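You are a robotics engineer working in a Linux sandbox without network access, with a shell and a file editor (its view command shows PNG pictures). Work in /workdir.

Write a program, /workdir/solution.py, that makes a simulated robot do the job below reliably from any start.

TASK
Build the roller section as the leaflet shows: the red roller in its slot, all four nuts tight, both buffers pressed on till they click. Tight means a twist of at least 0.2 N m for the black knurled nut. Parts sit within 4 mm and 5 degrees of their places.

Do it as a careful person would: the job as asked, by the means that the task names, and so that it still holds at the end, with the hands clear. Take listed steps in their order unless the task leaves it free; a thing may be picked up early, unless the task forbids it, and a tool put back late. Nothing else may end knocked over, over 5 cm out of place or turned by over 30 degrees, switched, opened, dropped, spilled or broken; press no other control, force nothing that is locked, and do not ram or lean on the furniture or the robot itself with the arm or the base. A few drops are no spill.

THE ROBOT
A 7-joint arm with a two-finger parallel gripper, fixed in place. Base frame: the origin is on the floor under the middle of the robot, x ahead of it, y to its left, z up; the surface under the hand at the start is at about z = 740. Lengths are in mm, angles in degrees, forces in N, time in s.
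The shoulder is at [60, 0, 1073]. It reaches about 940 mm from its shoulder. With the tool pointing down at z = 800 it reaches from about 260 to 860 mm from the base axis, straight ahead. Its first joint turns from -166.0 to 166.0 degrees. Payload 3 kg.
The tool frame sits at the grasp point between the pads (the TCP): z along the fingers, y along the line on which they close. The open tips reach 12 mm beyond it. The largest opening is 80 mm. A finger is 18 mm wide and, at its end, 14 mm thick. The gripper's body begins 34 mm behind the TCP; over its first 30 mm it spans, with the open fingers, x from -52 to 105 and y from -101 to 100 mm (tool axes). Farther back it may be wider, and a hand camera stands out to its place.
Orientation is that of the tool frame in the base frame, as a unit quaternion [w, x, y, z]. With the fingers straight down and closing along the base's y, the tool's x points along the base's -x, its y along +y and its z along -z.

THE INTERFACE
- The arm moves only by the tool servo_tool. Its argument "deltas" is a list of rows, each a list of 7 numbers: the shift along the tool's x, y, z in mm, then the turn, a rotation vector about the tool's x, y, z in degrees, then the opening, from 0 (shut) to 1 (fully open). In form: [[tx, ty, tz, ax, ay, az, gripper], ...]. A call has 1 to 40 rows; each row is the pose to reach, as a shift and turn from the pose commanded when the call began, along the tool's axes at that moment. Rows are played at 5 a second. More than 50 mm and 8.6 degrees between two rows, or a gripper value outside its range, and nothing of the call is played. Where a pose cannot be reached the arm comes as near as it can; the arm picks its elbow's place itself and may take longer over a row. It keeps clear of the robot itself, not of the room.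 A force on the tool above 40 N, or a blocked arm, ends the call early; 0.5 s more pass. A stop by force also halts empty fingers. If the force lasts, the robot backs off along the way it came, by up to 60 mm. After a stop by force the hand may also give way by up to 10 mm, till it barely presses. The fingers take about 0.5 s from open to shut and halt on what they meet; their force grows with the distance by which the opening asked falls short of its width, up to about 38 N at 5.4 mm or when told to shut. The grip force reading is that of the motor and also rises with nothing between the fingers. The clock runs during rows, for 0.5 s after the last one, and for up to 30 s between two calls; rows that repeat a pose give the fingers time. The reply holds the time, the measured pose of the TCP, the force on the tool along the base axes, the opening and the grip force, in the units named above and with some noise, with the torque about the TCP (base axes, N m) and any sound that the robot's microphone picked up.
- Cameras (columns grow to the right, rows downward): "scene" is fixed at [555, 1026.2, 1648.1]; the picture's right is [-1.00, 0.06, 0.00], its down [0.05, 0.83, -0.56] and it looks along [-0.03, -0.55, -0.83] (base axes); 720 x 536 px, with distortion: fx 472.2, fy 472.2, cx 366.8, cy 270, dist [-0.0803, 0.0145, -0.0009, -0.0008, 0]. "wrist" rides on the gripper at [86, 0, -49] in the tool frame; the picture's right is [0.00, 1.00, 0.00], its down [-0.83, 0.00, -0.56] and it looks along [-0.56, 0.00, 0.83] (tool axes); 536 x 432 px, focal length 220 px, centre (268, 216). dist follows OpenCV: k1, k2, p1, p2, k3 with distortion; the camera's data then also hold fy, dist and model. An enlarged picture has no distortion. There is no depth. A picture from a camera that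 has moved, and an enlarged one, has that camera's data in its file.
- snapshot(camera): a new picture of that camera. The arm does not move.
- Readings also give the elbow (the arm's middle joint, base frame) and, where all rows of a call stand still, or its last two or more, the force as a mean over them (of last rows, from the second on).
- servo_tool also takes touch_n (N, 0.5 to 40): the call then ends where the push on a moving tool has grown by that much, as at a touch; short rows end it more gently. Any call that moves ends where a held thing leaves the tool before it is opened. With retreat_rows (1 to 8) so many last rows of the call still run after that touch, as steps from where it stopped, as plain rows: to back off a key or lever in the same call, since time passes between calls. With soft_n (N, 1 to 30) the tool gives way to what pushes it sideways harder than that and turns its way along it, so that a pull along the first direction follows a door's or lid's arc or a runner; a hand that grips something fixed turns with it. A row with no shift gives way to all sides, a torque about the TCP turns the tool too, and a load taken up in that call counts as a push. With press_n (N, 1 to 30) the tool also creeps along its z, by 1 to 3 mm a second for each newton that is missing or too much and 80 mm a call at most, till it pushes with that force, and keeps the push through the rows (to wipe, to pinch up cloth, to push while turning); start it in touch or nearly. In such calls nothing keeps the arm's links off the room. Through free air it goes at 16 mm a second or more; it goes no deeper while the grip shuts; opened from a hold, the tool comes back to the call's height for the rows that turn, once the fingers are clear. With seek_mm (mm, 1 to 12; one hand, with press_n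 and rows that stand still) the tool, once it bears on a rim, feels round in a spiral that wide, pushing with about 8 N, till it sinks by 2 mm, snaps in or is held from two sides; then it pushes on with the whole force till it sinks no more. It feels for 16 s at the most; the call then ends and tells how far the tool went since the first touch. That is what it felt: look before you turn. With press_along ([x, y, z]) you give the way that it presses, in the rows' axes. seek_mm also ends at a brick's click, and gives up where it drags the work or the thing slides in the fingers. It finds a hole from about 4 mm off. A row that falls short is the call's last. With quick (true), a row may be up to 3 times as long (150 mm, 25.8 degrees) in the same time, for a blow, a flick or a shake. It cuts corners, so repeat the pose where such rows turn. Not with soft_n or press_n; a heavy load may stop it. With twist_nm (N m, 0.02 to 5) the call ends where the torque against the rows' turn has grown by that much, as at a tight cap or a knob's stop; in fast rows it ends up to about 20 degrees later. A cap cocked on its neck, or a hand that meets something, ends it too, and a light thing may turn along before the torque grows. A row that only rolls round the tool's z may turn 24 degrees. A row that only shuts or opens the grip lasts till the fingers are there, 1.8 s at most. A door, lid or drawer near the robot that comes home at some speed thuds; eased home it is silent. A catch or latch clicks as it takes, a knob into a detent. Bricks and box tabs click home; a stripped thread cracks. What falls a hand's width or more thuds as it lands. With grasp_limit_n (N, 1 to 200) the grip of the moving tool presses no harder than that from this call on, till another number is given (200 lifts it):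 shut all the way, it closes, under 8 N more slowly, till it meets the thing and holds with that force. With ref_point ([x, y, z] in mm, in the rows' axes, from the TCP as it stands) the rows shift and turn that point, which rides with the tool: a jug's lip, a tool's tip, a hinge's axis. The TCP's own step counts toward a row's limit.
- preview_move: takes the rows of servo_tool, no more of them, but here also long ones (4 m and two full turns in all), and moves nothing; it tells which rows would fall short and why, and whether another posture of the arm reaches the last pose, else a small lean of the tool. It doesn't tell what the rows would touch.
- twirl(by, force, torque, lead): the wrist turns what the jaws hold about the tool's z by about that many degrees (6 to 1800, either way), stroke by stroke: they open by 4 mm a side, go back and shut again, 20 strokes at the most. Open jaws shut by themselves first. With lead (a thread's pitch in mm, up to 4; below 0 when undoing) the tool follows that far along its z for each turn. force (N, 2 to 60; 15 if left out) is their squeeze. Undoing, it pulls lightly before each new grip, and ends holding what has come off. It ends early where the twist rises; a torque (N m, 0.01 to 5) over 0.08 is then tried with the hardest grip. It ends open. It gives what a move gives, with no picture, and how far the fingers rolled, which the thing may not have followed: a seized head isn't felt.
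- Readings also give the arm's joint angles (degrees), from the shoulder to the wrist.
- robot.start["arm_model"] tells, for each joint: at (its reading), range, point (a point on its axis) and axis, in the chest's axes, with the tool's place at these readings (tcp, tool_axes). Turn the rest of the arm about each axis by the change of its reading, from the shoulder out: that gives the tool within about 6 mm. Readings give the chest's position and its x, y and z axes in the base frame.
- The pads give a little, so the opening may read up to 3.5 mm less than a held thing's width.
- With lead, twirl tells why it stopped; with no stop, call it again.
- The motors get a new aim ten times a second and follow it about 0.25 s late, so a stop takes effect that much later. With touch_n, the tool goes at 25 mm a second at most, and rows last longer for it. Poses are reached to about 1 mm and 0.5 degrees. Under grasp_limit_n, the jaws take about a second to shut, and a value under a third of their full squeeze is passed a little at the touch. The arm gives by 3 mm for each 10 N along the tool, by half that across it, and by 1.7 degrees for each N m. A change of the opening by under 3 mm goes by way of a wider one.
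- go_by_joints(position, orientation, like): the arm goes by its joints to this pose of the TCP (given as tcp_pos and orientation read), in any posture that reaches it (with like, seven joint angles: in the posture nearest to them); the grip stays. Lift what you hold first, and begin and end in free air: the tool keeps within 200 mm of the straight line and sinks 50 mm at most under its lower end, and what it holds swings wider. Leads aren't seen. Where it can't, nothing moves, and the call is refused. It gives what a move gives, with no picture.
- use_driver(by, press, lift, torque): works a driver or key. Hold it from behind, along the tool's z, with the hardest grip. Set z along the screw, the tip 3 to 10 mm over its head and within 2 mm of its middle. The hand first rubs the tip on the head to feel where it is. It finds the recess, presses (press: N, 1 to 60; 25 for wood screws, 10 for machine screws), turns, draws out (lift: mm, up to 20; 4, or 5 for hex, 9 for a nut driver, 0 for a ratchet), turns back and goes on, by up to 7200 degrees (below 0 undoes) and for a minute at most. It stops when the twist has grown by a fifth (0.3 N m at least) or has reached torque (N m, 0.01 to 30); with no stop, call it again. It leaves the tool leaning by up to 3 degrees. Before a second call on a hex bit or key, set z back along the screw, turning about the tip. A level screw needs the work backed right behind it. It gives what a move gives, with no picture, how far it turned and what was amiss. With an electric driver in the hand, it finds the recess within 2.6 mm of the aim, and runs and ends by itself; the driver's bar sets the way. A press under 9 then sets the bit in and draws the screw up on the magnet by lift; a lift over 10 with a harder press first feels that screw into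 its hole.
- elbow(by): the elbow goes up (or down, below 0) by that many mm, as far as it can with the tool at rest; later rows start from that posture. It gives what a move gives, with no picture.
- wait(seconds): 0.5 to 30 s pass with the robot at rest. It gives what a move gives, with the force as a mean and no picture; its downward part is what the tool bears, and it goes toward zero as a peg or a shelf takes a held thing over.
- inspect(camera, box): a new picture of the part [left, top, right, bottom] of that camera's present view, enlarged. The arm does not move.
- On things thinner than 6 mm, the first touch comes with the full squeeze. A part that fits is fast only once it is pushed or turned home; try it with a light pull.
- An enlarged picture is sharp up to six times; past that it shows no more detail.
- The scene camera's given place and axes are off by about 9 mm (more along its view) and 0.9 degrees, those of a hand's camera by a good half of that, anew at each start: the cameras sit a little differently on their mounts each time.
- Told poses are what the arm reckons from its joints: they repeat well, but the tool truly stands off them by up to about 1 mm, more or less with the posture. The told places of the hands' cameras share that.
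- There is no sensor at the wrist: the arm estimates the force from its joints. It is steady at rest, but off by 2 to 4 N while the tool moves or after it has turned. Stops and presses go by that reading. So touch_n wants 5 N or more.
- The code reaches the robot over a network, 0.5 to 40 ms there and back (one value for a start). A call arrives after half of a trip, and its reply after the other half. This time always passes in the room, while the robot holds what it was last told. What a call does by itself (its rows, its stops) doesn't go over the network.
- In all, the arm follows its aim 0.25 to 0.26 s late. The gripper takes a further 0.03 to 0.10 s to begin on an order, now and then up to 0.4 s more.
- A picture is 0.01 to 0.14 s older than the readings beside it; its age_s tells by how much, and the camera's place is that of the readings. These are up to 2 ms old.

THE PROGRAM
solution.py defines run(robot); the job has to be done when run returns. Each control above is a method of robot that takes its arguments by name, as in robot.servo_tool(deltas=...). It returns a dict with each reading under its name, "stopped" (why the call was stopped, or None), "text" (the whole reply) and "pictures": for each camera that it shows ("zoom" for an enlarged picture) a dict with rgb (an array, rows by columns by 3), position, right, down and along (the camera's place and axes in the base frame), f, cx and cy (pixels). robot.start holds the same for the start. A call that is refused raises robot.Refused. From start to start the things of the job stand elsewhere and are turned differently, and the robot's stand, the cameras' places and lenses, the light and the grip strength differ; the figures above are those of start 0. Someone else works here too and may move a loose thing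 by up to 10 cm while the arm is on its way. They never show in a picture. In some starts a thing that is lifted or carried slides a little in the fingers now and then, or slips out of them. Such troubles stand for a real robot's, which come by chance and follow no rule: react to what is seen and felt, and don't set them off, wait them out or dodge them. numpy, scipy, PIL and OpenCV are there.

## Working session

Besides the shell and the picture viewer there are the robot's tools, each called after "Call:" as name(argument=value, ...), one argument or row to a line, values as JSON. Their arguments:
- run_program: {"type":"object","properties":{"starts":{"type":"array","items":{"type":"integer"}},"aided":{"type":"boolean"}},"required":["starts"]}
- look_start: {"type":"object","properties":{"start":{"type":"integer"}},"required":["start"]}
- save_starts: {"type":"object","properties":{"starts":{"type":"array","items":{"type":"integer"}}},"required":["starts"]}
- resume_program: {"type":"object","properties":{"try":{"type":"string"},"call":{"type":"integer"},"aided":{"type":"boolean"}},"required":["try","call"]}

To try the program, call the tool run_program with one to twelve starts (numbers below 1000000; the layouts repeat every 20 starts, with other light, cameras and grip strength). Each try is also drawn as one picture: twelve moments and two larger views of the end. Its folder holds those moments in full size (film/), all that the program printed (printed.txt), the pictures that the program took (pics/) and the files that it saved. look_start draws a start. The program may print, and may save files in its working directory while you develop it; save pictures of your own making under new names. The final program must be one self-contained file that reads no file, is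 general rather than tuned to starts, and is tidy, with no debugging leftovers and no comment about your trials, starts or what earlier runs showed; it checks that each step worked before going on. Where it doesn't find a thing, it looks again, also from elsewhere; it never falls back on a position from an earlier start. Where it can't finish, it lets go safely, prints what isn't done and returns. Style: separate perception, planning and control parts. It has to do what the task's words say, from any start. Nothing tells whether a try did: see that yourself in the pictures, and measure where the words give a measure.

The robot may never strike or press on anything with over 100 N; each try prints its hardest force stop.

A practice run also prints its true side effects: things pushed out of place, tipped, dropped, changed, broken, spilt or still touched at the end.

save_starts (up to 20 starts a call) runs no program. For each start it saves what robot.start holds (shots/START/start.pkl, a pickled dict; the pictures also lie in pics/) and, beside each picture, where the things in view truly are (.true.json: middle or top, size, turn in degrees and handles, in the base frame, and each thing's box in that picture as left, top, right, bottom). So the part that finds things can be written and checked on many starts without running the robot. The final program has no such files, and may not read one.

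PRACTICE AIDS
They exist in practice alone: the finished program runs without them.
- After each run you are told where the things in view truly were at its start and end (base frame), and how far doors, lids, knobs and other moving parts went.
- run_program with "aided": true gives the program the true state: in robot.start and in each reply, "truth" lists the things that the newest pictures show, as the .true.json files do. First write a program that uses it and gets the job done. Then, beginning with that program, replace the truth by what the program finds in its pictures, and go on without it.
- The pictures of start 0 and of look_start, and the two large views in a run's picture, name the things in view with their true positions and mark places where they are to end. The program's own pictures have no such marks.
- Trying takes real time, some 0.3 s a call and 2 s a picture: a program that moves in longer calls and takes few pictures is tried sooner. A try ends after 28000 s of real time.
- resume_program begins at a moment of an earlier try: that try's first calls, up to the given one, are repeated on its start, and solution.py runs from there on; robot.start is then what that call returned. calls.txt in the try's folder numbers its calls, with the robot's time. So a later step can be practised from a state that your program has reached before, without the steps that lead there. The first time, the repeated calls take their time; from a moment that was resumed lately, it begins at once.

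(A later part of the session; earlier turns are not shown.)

View /tmp/a.png

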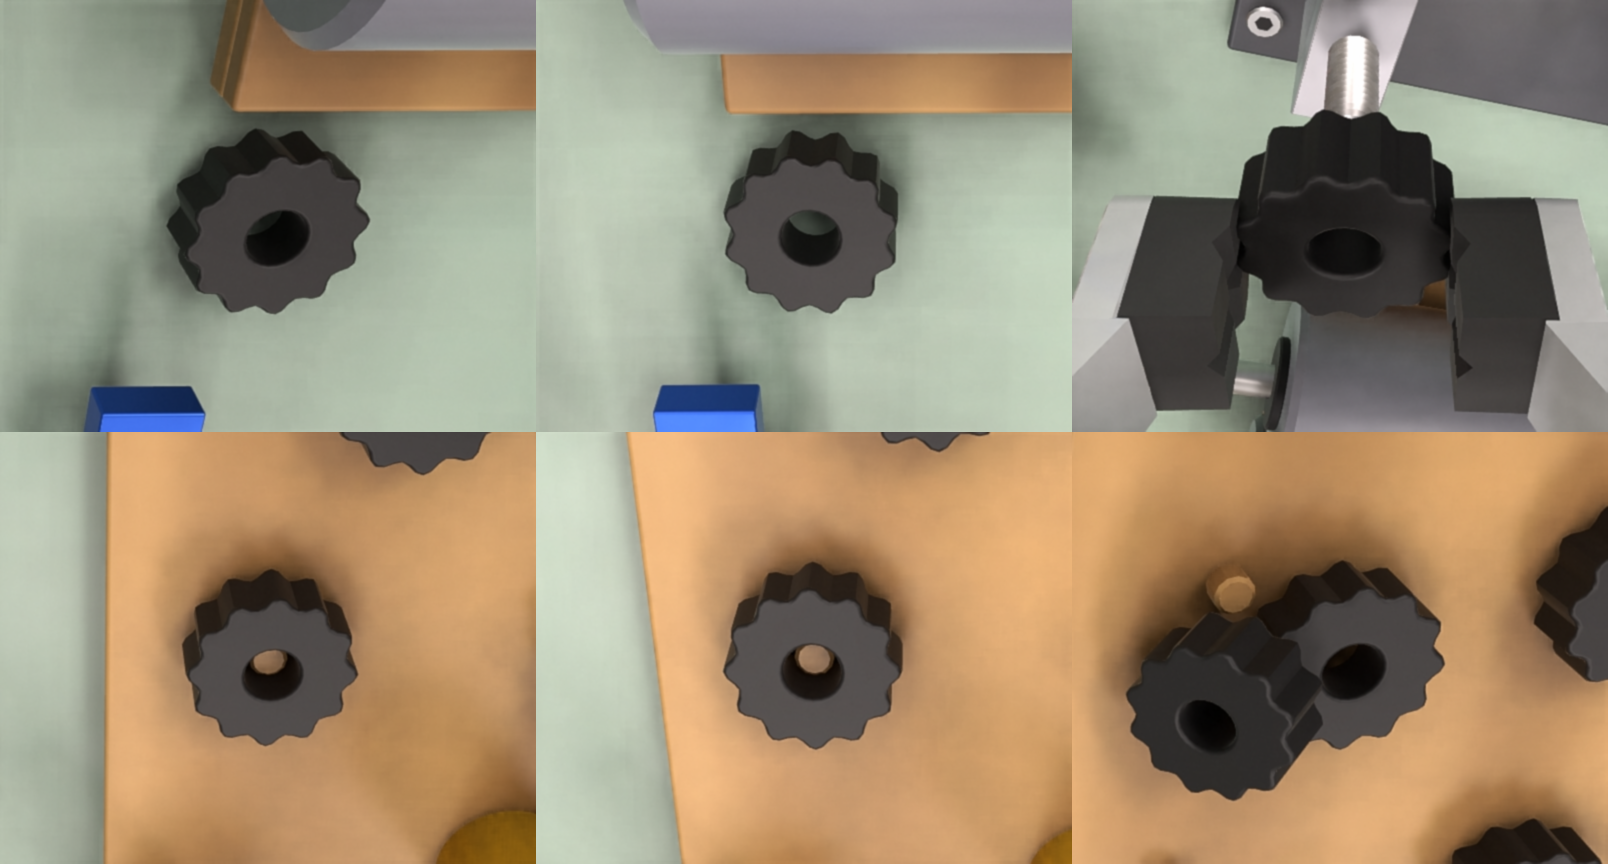

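```bash
cd /workdir && ls && wc -l src/* && cat build.sh && cat src/0_geometry.py && cat src/4_job.py
```

```text
backup
build.sh
dev
pics
runs
shots
solution.py
src
start0
  286 src/0_geometry.py
  430 src/1_perception.py
  462 src/2_planning.py
  143 src/3_control.py
  489 src/4_job.py
 1810 total
#!/bin/sh
# ./build.sh [extra dev files...]
cd /workdir && cat src/[0-9]*.py "$@" > solution.py && python3 -c "import ast;ast.parse(open('solution.py').read())" && wc -l solution.py
"""Builds the roller section: five rollers, two keeper bars, four nuts and two buffers.

The file has five parts: geometry (poses and the kit's dimensions), perception,
planning, control, and the job that ties them together.
Lengths are in mm, angles in degrees, forces in N.
"""
import collections
import functools
import itertools
import re

import cv2
import numpy as np
from scipy.spatial.transform import Rotation

# ======================================================================================
# Geometry
# ======================================================================================

X, Y, Z = np.eye(3)


class Trouble(Exception):
    """A step did not work out."""


def unit(v):
    v = np.asarray(v, float)
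    return v / np.maximum(np.linalg.norm(v, axis=-1, keepdims=True), 1e-9)


def level(v):
    return np.asarray(v, float) * [1, 1, 0]


def turn(rotvec):
    return Rotation.from_rotvec(np.array(rotvec, float), degrees=True).as_matrix()


def rotvec(R):
    return Rotation.from_matrix(R).as_rotvec(degrees=True)


def heading(v):
    return np.degrees(np.arctan2(v[1], v[0]))


def bearing(angle):
    return np.array([np.cos(np.radians(angle)), np.sin(np.radians(angle)), 0.0])


def wrap(angle, middle=0.0):
    return (angle - middle + 180) % 360 - 180 + middle


def angle_between(a, b):
    return np.degrees(np.arccos(np.clip(unit(a) @ unit(b), -1, 1)))


def shortest_turn(a, b):
    """Rotation vector that takes direction a to direction b."""
    return unit(np.cross(a, b)) * angle_between(a, b)


def grid(xs, ys, zs):
    return np.stack(np.meshgrid(xs, ys, zs, indexing='ij'), axis=-1).reshape(-1, 3).astype(float)


def circle(radius, count=24):
    a = np.arange(count) * 2 * np.pi / count
    return radius * np.column_stack([np.cos(a), np.sin(a), 0 * a])


class Pose:
    """A rigid placement: pose(points) maps local points outward, a @ b chains two."""

    def __init__(self, p=(0, 0, 0), R=None):
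        self.p = np.array(p, float)
        self.R = np.eye(3) if R is None else R

    def __call__(self, points):
        return np.asarray(points, float) @ self.R.T + self.p

    def __matmul__(self, other):
        return Pose(self(other.p), self.R @ other.R)

    def local(self, points):
        return (np.asarray(points, float) - self.p) @ self.R

    def inverse(self):
        return Pose(-self.p @ self.R, self.R.T)

    def shifted(self, by):
        return Pose(self.p + by, self.R)

    def turned(self, by, about=None):
        about = self.p if about is None else about
        return Pose(about + turn(by) @ (self.p - about), turn(by) @ self.R)

    def nudged(self, step):
        """Shifted by step[:3] and turned by step[3:], both in the pose's own axes."""
        return self @ Pose(step[:3], turn(step[3:6]))

    x = property(lambda self: self.R[:, 0])
    y = property(lambda self: self.R[:, 1])
    z = property(lambda self: self.R[:, 2])


def upright(p, yaw=0.0):
    return Pose(p, turn(Z * yaw))


class Solid:
    """A box, or with round_axis a cylinder, for clearance and line-of-sight tests."""

    def __init__(self, pose, half, round_axis=None):
        self.pose, self.half, self.round_axis = pose, np.array(half, float), round_axis

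    @staticmethod
    def spanning(pose, low, high, round_axis=None):
        low, high = np.array(low, float), np.array(high, float)
        return Solid(pose @ Pose((low + high) / 2), abs(high - low) / 2, round_axis)

    def distance(self, points):
        q = abs(self.pose.local(points))
        if self.round_axis is None:
            d = q - self.half
        else:
            k = self.round_axis
            radial = np.linalg.norm(np.delete(q, k, axis=1), axis=1)
            d = np.column_stack([q[:, k] - self.half[k], radial - self.half[k - 1]])
        return np.linalg.norm(np.maximum(d, 0), axis=1) + np.minimum(d.max(axis=1), 0)

    def hides(self, eye, points, grow=0.0):
        start = self.pose.local(eye)
        way = self.pose.local(points) - start
        way[abs(way) < 1e-9] = 1e-9
        a, b = (-self.half - grow - start) / way, (self.half + grow - start) / way
        enter, leave = np.minimum(a, b).max(axis=1), np.maximum(a, b).min(axis=1)
        return (enter < leave) & (leave > 0) & (enter < 1)

    def skin(self, spacing):
        """Points all over the surface."""
        q = grid(*[np.linspace(-h, h, int(np.ceil(2 * h / spacing)) + 1) for h in self.half])
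        q = q[(abs(q) > self.half - 1e-6).any(axis=1)]
        if self.round_axis is not None:
            across, radius = np.arange(3) != self.round_axis, self.half[self.round_axis - 1]
            q[:, across] *= radius / np.maximum(np.linalg.norm(q[:, across], axis=1, keepdims=True), radius)
        return self.pose(q)


# The frame's axes: x along the rails towards the buffers, z up from the bench.
BENCH_Z = 740.0
PLATE_HALF, PLATE_TOP = (225.0, 66.0), 6.0
RAIL_Y, RAIL_HALF, RAIL_TOP = 45.0, (200.0, 7.0), 47.0
SLOTS, SLOT_MOUTH, AXLE_Z = 64.0 * np.arange(-2, 3), 6.3, 42.0
STUD_X, STUD_TOP = 186.0, 66.0
BLOCK_X, BLOCK_HALF_Y, BLOCK_TOP = (204.0, 224.5), 35.5, 50.0
PIN_X, PIN_Y, PIN_TOP = 213.0, 19.0, 68.5
THREAD_PITCH, NUT_TRAVEL, KNURL_PITCH = 1.25, 7.5, 30.0

# The leaflet's axes: x along its foot, y from the foot to the back of its stand, z up.
LEAFLET_HALF, LEAFLET_SHEET, LEAFLET_LEAN, LEAFLET_BASE = 210.0, 300.0, 28.5, 190.0
SHEET = Pose(R=turn(X * (90 - LEAFLET_LEAN)))
TOP_VIEW_MIDDLE, TOP_VIEW_HALF = (128.0, 68.0, 0.0), (76.0, 40.0)


def lathe(profile, count=48):
    return np.vstack([circle(radius, count) + Z * height for radius, height in profile])


def slab(low, high):
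    """Corners of a box, with more points between them so that any part of it can be cut off."""
    return grid(*[np.linspace(a, b, int(np.ceil((b - a) / 25)) + 1) for a, b in zip(low, high)])


class Face:
    """A convex shape of one colour, whose outline is sampled at the given spacing and may be ragged."""

    def __init__(self, colour, corners, spacing, ragged=0.12):
        self.colour, self.corners, self.spacing, self.ragged = colour, corners, spacing, ragged
        self.rim = 2 * np.sort(np.ptp(corners, axis=0))[1:].sum()


RAIL_PIECES = list(zip([-RAIL_HALF[0] + 2, *(SLOTS + SLOT_MOUTH)], [*(SLOTS - SLOT_MOUTH), RAIL_HALF[0] - 2]))


def frame_faces(rail_pieces):
    return [Face('dark', slab((-PLATE_HALF[0], -PLATE_HALF[1], 0), (*PLATE_HALF, PLATE_TOP)), 6),
            Face('steel', slab((BLOCK_X[0], -BLOCK_HALF_Y, BLOCK_TOP), (BLOCK_X[1], BLOCK_HALF_Y, BLOCK_TOP)), 4),
            *[Face('steel', slab((start, y - RAIL_HALF[1], RAIL_TOP), (end, y + RAIL_HALF[1], RAIL_TOP)), 4)
              for start, end in rail_pieces for y in (-RAIL_Y, RAIL_Y)]]


# From afar a slot's two sides are easily mixed up, so the plain frame leaves the slots out.
PLAIN_FRAME, SLOTTED_FRAME = frame_faces([(RAIL_PIECES[0][0], RAIL_PIECES[-1][1])]), frame_faces(RAIL_PIECES)
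LEAFLET_FACES = [Face('paper', SHEET(slab((-LEAFLET_HALF, 3, 0), (LEAFLET_HALF, LEAFLET_SHEET, 0))), 8)]


class Kind:
    """A sort of part: how many there are, its size about its middle, the axis it is round about, the shape it
    shows, how much of that outline proves it and how much leaves no doubt about its pose, and the turns about
    its x axis in which it can lie."""

    def __init__(self, name, count, half, round_axis, face, proof, sure, attitudes):
        self.name, self.count, self.half, self.round_axis = name, count, np.array(half, float), round_axis
        self.faces, self.proof, self.sure, self.attitudes = [face], proof, sure, attitudes


DRUM_LENGTH = 68.0
DRUM = lathe([(22, -34), (24, -32), (24, 32), (22, 34)]) @ turn(X * 90)
GREY_ROLLER = Kind('grey roller', 4, (24, 37, 24), 1, Face('grey', DRUM, 2), 0.45, 0.65, (0, 90))
RED_ROLLER = Kind('red roller', 1, (24, 37, 24), 1, Face('red', DRUM, 2), 0.45, 0.8, (0, 90))
BAR = Kind('keeper bar', 2, (200, 8, 4), None, Face('blue', slab((-200, -8, -4), (200, 8, 4)), 3), 0.55, 0.7, (0, 90))
NUT = Kind('nut', 4, (13, 13, 5.5), 2, Face('black', lathe([(12.6, -5.5), (12.6, 5.5)]), 1, 0.35), 0.55, 0.85, (0, 90))
BUFFER = Kind('buffer', 2, (12, 12, 20), 2, Face('yellow', lathe([(12, -20), (12, 17), (9, 20)]), 1.5), 0.55, 0.9, (0, 90))
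ROLLERS = (GREY_ROLLER, RED_ROLLER)
KINDS = (*ROLLERS, BAR, NUT, BUFFER)


class Part:
    """One part where it was seen, with the share of its outline that the pictures bore out."""

    def __init__(self, kind, pose, seen=0.0):
        self.kind, self.pose, self.seen, self.views = kind, pose, seen, []

    def solids(self):
        if self.kind in ROLLERS:
            return [Solid(self.pose, half, 1) for half in ((24, 34, 24), (11, 37, 11), (4, 52, 4))]
        return [Solid(self.pose, self.kind.half, self.kind.round_axis)]

    def corners(self):
        return self.pose(self.kind.faces[0].corners)

    def overlaps(self, other, views):
        """Whether this part stands on the other's line of sight in most of the views."""
        spine = self.pose(np.linspace(-0.6, 0.6, 7)[:, None] * X * self.kind.half[0])
        eyes = [view.pose.p for view in views if view.shows(spine).any()]
        return np.mean([other.solids()[0].hides(eye, 2 * spine - eye) for eye in eyes] or [0]) > 0.4


def bar_ends(bar):
    along = BAR.faces[0].corners[:, 0]
    return [bar.corners()[along * end > 145] for end in (-1, 1)]


def frame_solids(frame):
    solids = [Solid.spanning(frame, (-PLATE_HALF[0], -PLATE_HALF[1], 0), (*PLATE_HALF, PLATE_TOP)),
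              Solid.spanning(frame, (BLOCK_X[0], -BLOCK_HALF_Y, 0), (BLOCK_X[1], BLOCK_HALF_Y, BLOCK_TOP))]
    for side in (-1, 1):
        solids.append(Solid(frame @ Pose((0, side * RAIL_Y, RAIL_TOP / 2)), (*RAIL_HALF, RAIL_TOP / 2)))
        solids.append(Solid(frame @ Pose((PIN_X, side * PIN_Y, PIN_TOP - 10)), (5, 5, 10), 2))
        solids += [Solid(frame @ Pose((x, side * RAIL_Y, STUD_TOP - 10)), (4, 4, 10), 2)
                   for x in (-STUD_X, STUD_X)]
    return solids


def leaflet_solids(leaflet):
    return [Solid.spanning(leaflet @ SHEET, (-LEAFLET_HALF, 0, -20), (LEAFLET_HALF, LEAFLET_SHEET, 0)),
            Solid.spanning(leaflet, (-LEAFLET_HALF, 0, 0), (LEAFLET_HALF, LEAFLET_BASE, 4))]


# The hand, in the tool's axes.
TIP, FULL_OPENING, HAND_CAMERA = 12.0, 80.0, (86.0, 0.0, -49.5)
HAND_BODY = [((-31, -101, -100), (31, 101, -34)),
             ((64, -18, -78), (106, 18, -34)),
             ((30, -10, -125), (90, 10, -70)),
             ((-66, -20, -105), (-35, 20, -52)),
             ((-50, -90, -165), (50, 60, -100)),
             ((-52, -52, -260), (52, 52, -165))]


def finger_solids(tool, opening):
    solids = []
    for side in (-1, 1):
        inner = side * opening / 2
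        solids.append(Solid.spanning(tool, (-9, inner, -8), (9, inner + side * 14.5, TIP)))
        solids.append(Solid.spanning(tool, (-10, inner + side * 4, -21), (10, inner + side * 20, -8)))
        solids.append(Solid.spanning(tool, (-11, inner, -34), (11, inner + side * 27, -21)))
    return solids


def hand_solids(tool, opening):
    return [Solid.spanning(tool, *span) for span in HAND_BODY] + finger_solids(tool, opening)



# ======================================================================================
# The job
# ======================================================================================

HIGH_Z, ATTEMPTS = 1110.0, 8
BAR_SEARCH = 0.9 * np.array([0 * X, Y, -Y, X, -X])


class Job:
    def __init__(self, robot):
        self.troubles = (Trouble, robot.Refused)
        self.arm = Arm(robot)
        self.eyes = Eyes(robot, self.arm)
        self.world, self.grip, self.picked_at = None, None, None
        self.seats, self.started, self.way_made_for = [], None, None
        self.surveys, self.misses = 0, collections.Counter()

    # ---- Getting to know the bench ----

    def begin(self):
        """Finds the frame and the leaflet, reads the leaflet and trues up both cameras on the frame."""
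        arm, eyes = self.arm, self.eyes
        arm.opening = FULL_OPENING
        arm.move(Pose((*arm.pose.p[:2], max(HIGH_Z, arm.pose.p[2])), arm.pose.R))
        frame = self.find_frame()
        eyes.bench = frame(grid(np.arange(-450, 450, 20), np.arange(-140, 200, 20), (0,)))
        views, leaflet = [], None
        for second in (False, True):
            views += self.overview(frame, second)
            frame = spot_frame(views[-3], Chart(frame, (300, 300), 4)) or frame
            frame, seen = true_up_wrist(views, frame)
            leaflet = find_leaflet(views, Chart(frame, (500, 500), 6))
            if leaflet and seen > 0.6:
                break
        else:
            raise Trouble('the frame and the leaflet could not both be made out')
        self.world = World(frame, leaflet)
        red_slot = self.read_leaflet()
        close = []
        for tool in calibration_poses(frame):
            self.travel(tool)
            end = np.sign(frame.local(tool.p)[0])
            close += [eyes.look(eyes.wrist), *eyes.zoom(eyes.wrist, frame(end * grid((110, 215), (-55, 55), (0,)) + Z * 40))]
        self.world.frame, seen = true_up_wrist(views + close, frame)
        if seen < 0.6:
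            raise Trouble('the frame could not be measured')
        self.seats = plan_seats(self.world, red_slot)
        self.true_up_scene()
        self.take_stock(views + [eyes.look(eyes.scene)])

    def find_frame(self):
        """Looks for the frame with the scene camera, and failing that with the hand camera from several places."""
        arm, eyes = self.arm, self.eyes
        chart = Chart(upright((400, 0, BENCH_Z)), (700, 1000), 6)
        for azimuth in (None, 0, 40, -40, 80, -80):
            if azimuth is not None:
                arm.move(tool_pose(SHOULDER * X + 520 * bearing(azimuth) + Z * HIGH_Z, azimuth + 180))
            for camera in (eyes.scene, eyes.wrist):
                frame = spot_frame(eyes.look(camera), chart)
                if frame:
                    return frame
        raise Trouble('the frame is nowhere to be seen')

    def overview(self, frame, second):
        views = []
        for tool in overview_poses(frame, second):
            self.travel(tool)
            views.append(self.eyes.look(self.eyes.wrist))
        return views

    def true_up_scene(self):
        eyes, frame = self.eyes, self.world.frame
        self.travel(overview_poses(frame, False)[0])
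        views = [eyes.look(eyes.scene)]
        aim_scene(views[0], frame)
        for end in (-1, 1):
            views += eyes.zoom(eyes.scene, frame(grid((30 * end, 225 * end), (-66, 66), (0, 50))))
        true_up_scene(views, frame)
< truncated lines 386-449 >
... found = measure(views, part, world) if views else None
        if not found or found.seen < part.kind.proof:
            return None
        found.views = views
        return found

    # ---- Picking up ----

    def fetch(self, seat):
        """Gets a part for the seat into the hand, or at least into a better place."""
        arm, world = self.arm, self.world
        if not any(part.kind is seat.kind for part in world.loose):
            self.survey()
        part = choose_part(world, seat, arm.pose)
        if not part:
            raise Trouble(f'no loose {seat.kind.name} is in sight')
        self.examine(part)
        grasp = plan_pick(world, part, seat, arm.pose)
        if grasp:
            self.take(part, grasp)
        elif part.kind is BAR:
            self.pull_clear(part, seat)
        else:
            self.lay_in_the_open(part, seat)

    def take(self, part, grasp):
        arm = self.arm
        self.grasp(part, grasp)
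        self.world.loose.remove(part)
        self.grip, self.picked_at = Grip(part.kind, grasp.hold.closed, grasp.hold.width), arm.pose
        arm.move(arm.pose.shifted(Z * 25), step=10)
        if part.kind is BAR:
            arm.move(arm.pose.shifted(Z * 45), step=20)

    def lay_in_the_open(self, part, seat):
        """Moves a part that lies awkwardly to where the hand can take it properly."""
        plan = plan_freeing(self.world, part, seat, self.arm.pose)
        if not plan:
            self.give_up_on(part)
        grasp, rest = plan
        self.take(part, grasp)
        self.arm.feel(self.line_up(rest).shifted(-Z * 2), 2, 7)
        self.let_go()
        self.world.loose.append(rest.part)

    def give_up_on(self, part):
        self.forget(part.kind)
        raise Trouble(f'the hand has no room to take the {part.kind.name}')

    def examine(self, part):
        """Measures a loose part from close by."""
        found = self.inspect(part)
        if not found:
            self.world.phantoms.append(part)
            self.lose_track(part)
        part.pose, part.seen, part.views = found.pose, found.seen, found.views

    def forget(self, kind):
        """Drops what is known of the loose parts of a kind, so that they will be looked for again."""
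        self.world.loose = [part for part in self.world.loose if part.kind is not kind]

    def lose_track(self, part):
        self.forget(part.kind)
        raise Trouble(f'the {part.kind.name} is not where it was')

    def grasp(self, part, grasp):
        """Goes down to the part, takes a last look and grips it."""
        arm = self.arm
        self.travel(backed(grasp.tool, STANDOFF))
        arm.opening = grasp.opening
        tool = arm.feel(backed(grasp.tool, 24), 20, 10) < 3 and self.last_look(part, grasp.tool)
        there = tool and arm.feel(tool, 4, 7) < 2.5
        if there:
            arm.set_fingers(0)
        if not there or abs(arm.width - grasp.hold.width) > 3.8:
            self.world.failed_grasps.append(grasp.tool)
            arm.set_fingers(grasp.opening)
            arm.move(backed(grasp.tool, STANDOFF), step=20)
            self.lose_track(part)

    def last_look(self, part, tool):
        """The grasp corrected by one more picture, or None if the part has gone."""
        view, solids = self.eyes.look(self.eyes.wrist), self.world.solids(without=part)
        if refit([view], part.kind, part.pose, (1.5, 1.5, 0.3), solids, NARROW).seen < 0.8 * part.kind.proof:
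            return None
        found = refit(part.views + [view], part.kind, part.pose, (3, 3, 0.3), solids, NARROW)
        return tool.shifted(found.pose.p - part.pose.p)

    def pull_clear(self, bar, seat):
        """Pulls a bar out by its end to where its middle can be gripped."""
        arm = self.arm
        plan = plan_pull(self.world, bar, seat, arm.pose)
        if not plan:
            self.give_up_on(bar)
        grasp, stops = plan
        self.grasp(bar, grasp)
        try:
            for stop in stops:
                if arm.feel(stop, 5, 15) > 6:
                    raise Trouble('the bar caught on something')
        finally:
            arm.set_fingers(grasp.opening + 8)
            arm.move(arm.pose.shifted(Z * STANDOFF), step=20)
            self.survey()

    # ---- Putting in ----

    def measure_grip(self):
        """Sees how the part sits in the fingers now."""
        arm, grip = self.arm, self.grip
        if arm.width < grip.width / 2:
            raise Trouble(f'the {grip.kind.name} has left the fingers')
        found = self.locate(Part(grip.kind, arm.pose @ grip.tool.inverse()), (0.7, 4, 2))
        if found.seen < 0.6 * grip.kind.proof:
            self.put_back()
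            raise Trouble(f'the {grip.kind.name} cannot be made out in the fingers')
        grip.tool = found.pose.inverse() @ arm.pose

    def line_up(self, seat):
        """Brings the part over its seat, and returns the tool's pose that would seat it."""
        arm, rise, goal = self.arm, Z * (seat.entry + 7), None
        for _ in range(5):
            earlier, goal = goal, plan_placing(self.world, seat, self.grip, arm.pose)
            if not goal:
                self.put_back()
                raise Trouble(f'the {seat.kind.name} sits badly in the fingers')
            if apart(arm.pose, goal.shifted(rise)) > 30:
                self.travel(goal.shifted(rise + Z * (30 if seat.kind is BAR else 12)))
                if arm.feel(goal.shifted(rise), 10, 10) > 8:
                    self.put_back()
                    raise Trouble(f'something is in the way over the place of {seat.name}')
            arm.settle(goal.shifted(rise))
            if earlier and apart(earlier, goal, max(seat.kind.half)) < 2:
                return goal
            self.measure_grip()
        raise Trouble(f'the {seat.kind.name} keeps shifting in the fingers')

    def place(self, seat):
        """Lowers the part into its seat and lets go."""
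        goal = self.line_up(seat)
        lower = {BAR: self.lower_bar, NUT: self.lower_nut, BUFFER: self.lower_buffer}.get(seat.kind, self.lower_roller)
        if not lower(goal, seat):
            self.misses[seat] += 1
            self.arm.move(goal.shifted(Z * (seat.entry + 10)), step=8)
            if self.misses[seat] % (len(BAR_SEARCH) if seat.kind is BAR else 2) == 0:
                self.put_back()
            raise Trouble(f'{seat.name} did not go down into its place')
        self.let_go()

    def lower_roller(self, goal, seat):
        return self.arm.feel(goal.shifted(Z * 12), 5, 7) < 3 and self.arm.feel(goal, 2, 7) < 4

    def lower_bar(self, goal, seat):
        """Goes down onto the studs, aiming a little differently after each miss, and then on past the hubs."""
        arm, frame = self.arm, self.world.frame
        goal = goal.shifted(frame.R @ BAR_SEARCH[self.misses[seat] % len(BAR_SEARCH)])
        if arm.feel(goal.shifted(Z * 10), 2, 7) > 2:
            return False
        self.measure_grip()
        holes = seat.pose.local((arm.pose @ self.grip.tool.inverse())([X * STUD_X, -X * STUD_X]))
        if holes[:, 2].max() > seat.entry - 4:
            return False
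        outward = 0.6 * unit(level(seat.pose.p - frame.p))
        arm.feel(goal.shifted(outward + Z * 9), 1, 7)
        arm.feel(goal.shifted(outward + Z * 4), 1, 7)
        return True

    def make_way(self, bar_seat):
        """Slides each roller away from the bar's side, or else the bar may come to rest on its hub."""
        arm = self.arm
        seats = [seat for seat in self.seats if seat.kind in ROLLERS]
        for seat in sorted(seats, key=lambda seat: np.linalg.norm(seat.pose.p - arm.pose.p)):
            arm.opening = FULL_OPENING
            tool = plan_making_way(self.world, seat, bar_seat, arm.pose)
            if tool:
                self.travel(tool, step=20)
                arm.set_fingers(0)
                missing = abs(arm.width - DRUM_LENGTH) > 5
                arm.set_fingers(FULL_OPENING)
                if missing:
                    self.world.fitted.remove(seat.part)
                    self.lose_track(seat.part)
        arm.move(arm.aim.shifted(Z * 45), step=20)
        self.way_made_for = bar_seat

    def lower_nut(self, goal, seat):
        if self.arm.feel(goal, 1.5, 6) > 2.5:
            self.arm.press(8, seek_mm=4)
        return self.arm.pose.p[2] - goal.p[2] < 2.5

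    def lower_buffer(self, goal, seat):
        """Slips the buffer over its pin. It is let go before it clicks, since a rigid grip could work it loose."""
        arm, rise = self.arm, 7
        arm.clicked = False
        if arm.feel(goal.shifted(Z * rise), 1.5, 7) > 6:
            arm.press(8, seek_mm=4)
        return arm.pose.p[2] - goal.p[2] < rise + 6

    def let_go(self):
        self.arm.set_fingers(self.grip.release)
        self.grip = None
        self.arm.move(self.arm.pose.shifted(Z * 20), self.arm.pose.shifted(Z * 60), step=15)

    def put_back(self):
        """Sets the held part down where it was taken from."""
        kind = self.grip.kind
        self.travel(self.picked_at.shifted(Z * STANDOFF))
        self.arm.feel(self.picked_at, 3, 7)
        self.let_go()
        self.forget(kind)

    # ---- Making fast ----

    def find_on_post(self, seat, over):
        """From the tool pose over, sees that the nut or buffer is on its stud or pin, and how high it still sits."""
        self.travel(over)
        found = self.locate(Part(seat.kind, seat.part.pose.shifted(Z * 4)), (0.7, 4, 3))
        off = found.pose.p - seat.part.pose.p
        self.started = seat if found.seen > 0.8 * seat.kind.proof and np.linalg.norm(level(off)) < 3 else None
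        if not self.started:
            self.forget(seat.kind)
            raise Trouble(f'{seat.name} is not on its post')
        return off[2]

    def tighten(self, seat):
        """Runs the nut down its whole thread, and turns on till the fingers have slipped on it three times."""
        arm, opening = self.arm, 2 * NUT.half[0] + 6
        down = tool_pose(seat.part.pose.p + Z * 11, heading(seat.pose.p - SHOULDER) + ROLL_MIDDLE + 105)
        height = self.find_on_post(seat, down.shifted(Z * 52))
        left, slips = np.clip(height + 1.5, 0, NUT_TRAVEL), 0
        arm.opening = opening
        arm.settle(down.shifted(Z * 21))
        if arm.feel(down.shifted(Z * left), 3, 7) > 2.5:
            arm.move(down.shifted(Z * 67), step=15)
            raise Trouble(f'the fingers do not fit round {seat.name}')
        gently = False
        for _ in range(30):
            turned, slipped = arm.wind(down.shifted(Z * max(left - 0.3, 0)), opening, gently)
            left, slips = left - THREAD_PITCH * turned / 360, (slips + 1) * slipped
            gently = slipped or (left < -0.5 and not gently)
            if slips == 3 or left < -4:
                break
        arm.move(arm.aim.shifted(Z * 20), arm.aim.shifted(Z * 60), step=15)
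        turned_past_the_end = left < -4 and height < 2
        if slips < 3 and not turned_past_the_end:
            raise Trouble(f'{seat.name} did not come tight')

    def press_home(self, seat):
        """Presses on the buffer's top with shut fingers till it clicks."""
        arm = self.arm
        top = tool_pose(seat.pose.p + Z * (BUFFER.half[2] + TIP), heading(seat.pose.p - SHOULDER) + ROLL_MIDDLE + 45)
        self.find_on_post(seat, top.shifted(Z * 45))
        arm.set_fingers(0)
        arm.feel(top.shifted(Z * 12), 5, 7)
        arm.feel(top.shifted(-Z * 4), 1.5, 12)
        for force in (18, 28):
            if not arm.clicked:
                arm.press(force)
        arm.move(top.shifted(Z * 15), top.shifted(Z * 45), step=15)
        arm.set_fingers(FULL_OPENING / 2)
        if not arm.clicked:
            raise Trouble(f'{seat.name} did not click')

    def check(self, seat):
        """Looks whether the part is in its place, and if it does not seem so, looks again from elsewhere."""
        found = self.locate(seat.part, (2, 2, 3))
        if not seat.holds(found):
            found = self.inspect(seat.part)
        if not found or not seat.holds(found):
            self.forget(seat.kind)
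            if found and seat is not self.started:
                self.world.loose.append(found)
            raise Trouble(f'{seat.name} is not in its place')
        self.world.fitted.append(seat.part)

    def install(self, seat):
        """Fetches a part and puts it in; one that is already on its stud or pin is only made fast."""
        if seat.kind is BAR and seat is not self.way_made_for:
            self.make_way(seat)
        if seat is not self.started:
            for _ in range(3):
                if not self.grip:
                    self.fetch(seat)
            if not self.grip:
                raise Trouble(f'the {seat.kind.name} could not be taken up')
            self.place(seat)
        if seat.kind is NUT:
            self.tighten(seat)
        elif seat.kind is BUFFER:
            self.press_home(seat)
        self.check(seat)

    def recover(self):
        """After trouble: notes whether the part is still held, and gets the hand into the open."""
        arm = self.arm
        arm.set_fingers(arm.opening)
        if self.grip and arm.width < self.grip.width / 2:
            self.forget(self.grip.kind)
            self.grip = None
        lowest = BENCH_Z + 130
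        if arm.pose.p[2] < lowest:
            arm.feel(Pose((*arm.pose.p[:2], lowest), arm.pose.R), 10, 25)

    def pending(self):
        return [seat for seat in self.seats if seat.part not in self.world.fitted]

    def build(self):
        try:
            self.begin()
        except self.troubles as trouble:
            print(f'looking round: {trouble}')
            self.begin()
        failures = collections.Counter()
        while self.pending():
            seat = self.pending()[0]
            try:
                self.install(seat)
            except self.troubles as trouble:
                print(f'{seat.name}: {trouble}')
                self.recover()
                failures[seat] += 1
                if failures[seat] == ATTEMPTS:
                    raise Trouble(f'{seat.name} could not be fitted') from trouble

    def withdraw(self):
        """Sets down whatever is still held and takes the hand away from the work."""
        try:
            if self.grip:
                self.put_back()
            if self.world:
                self.travel(overview_poses(self.world.frame, False)[0])
        except self.troubles:
            if self.grip:
                self.arm.feel(Pose((*self.arm.pose.p[:2], BENCH_Z), self.arm.pose.R), 5, 7)
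                self.arm.set_fingers(self.grip.release)
            self.arm.feel(self.arm.pose.shifted(Z * 100), 10, 25)


def run(robot):
    job = Job(robot)
    try:
        job.build()
        print('The roller section is built.')
    except job.troubles as trouble:
        print(f'Stopped: {trouble}. Not done: {", ".join(seat.name for seat in job.pending()) or "everything"}.')
    finally:
        job.withdraw()
```

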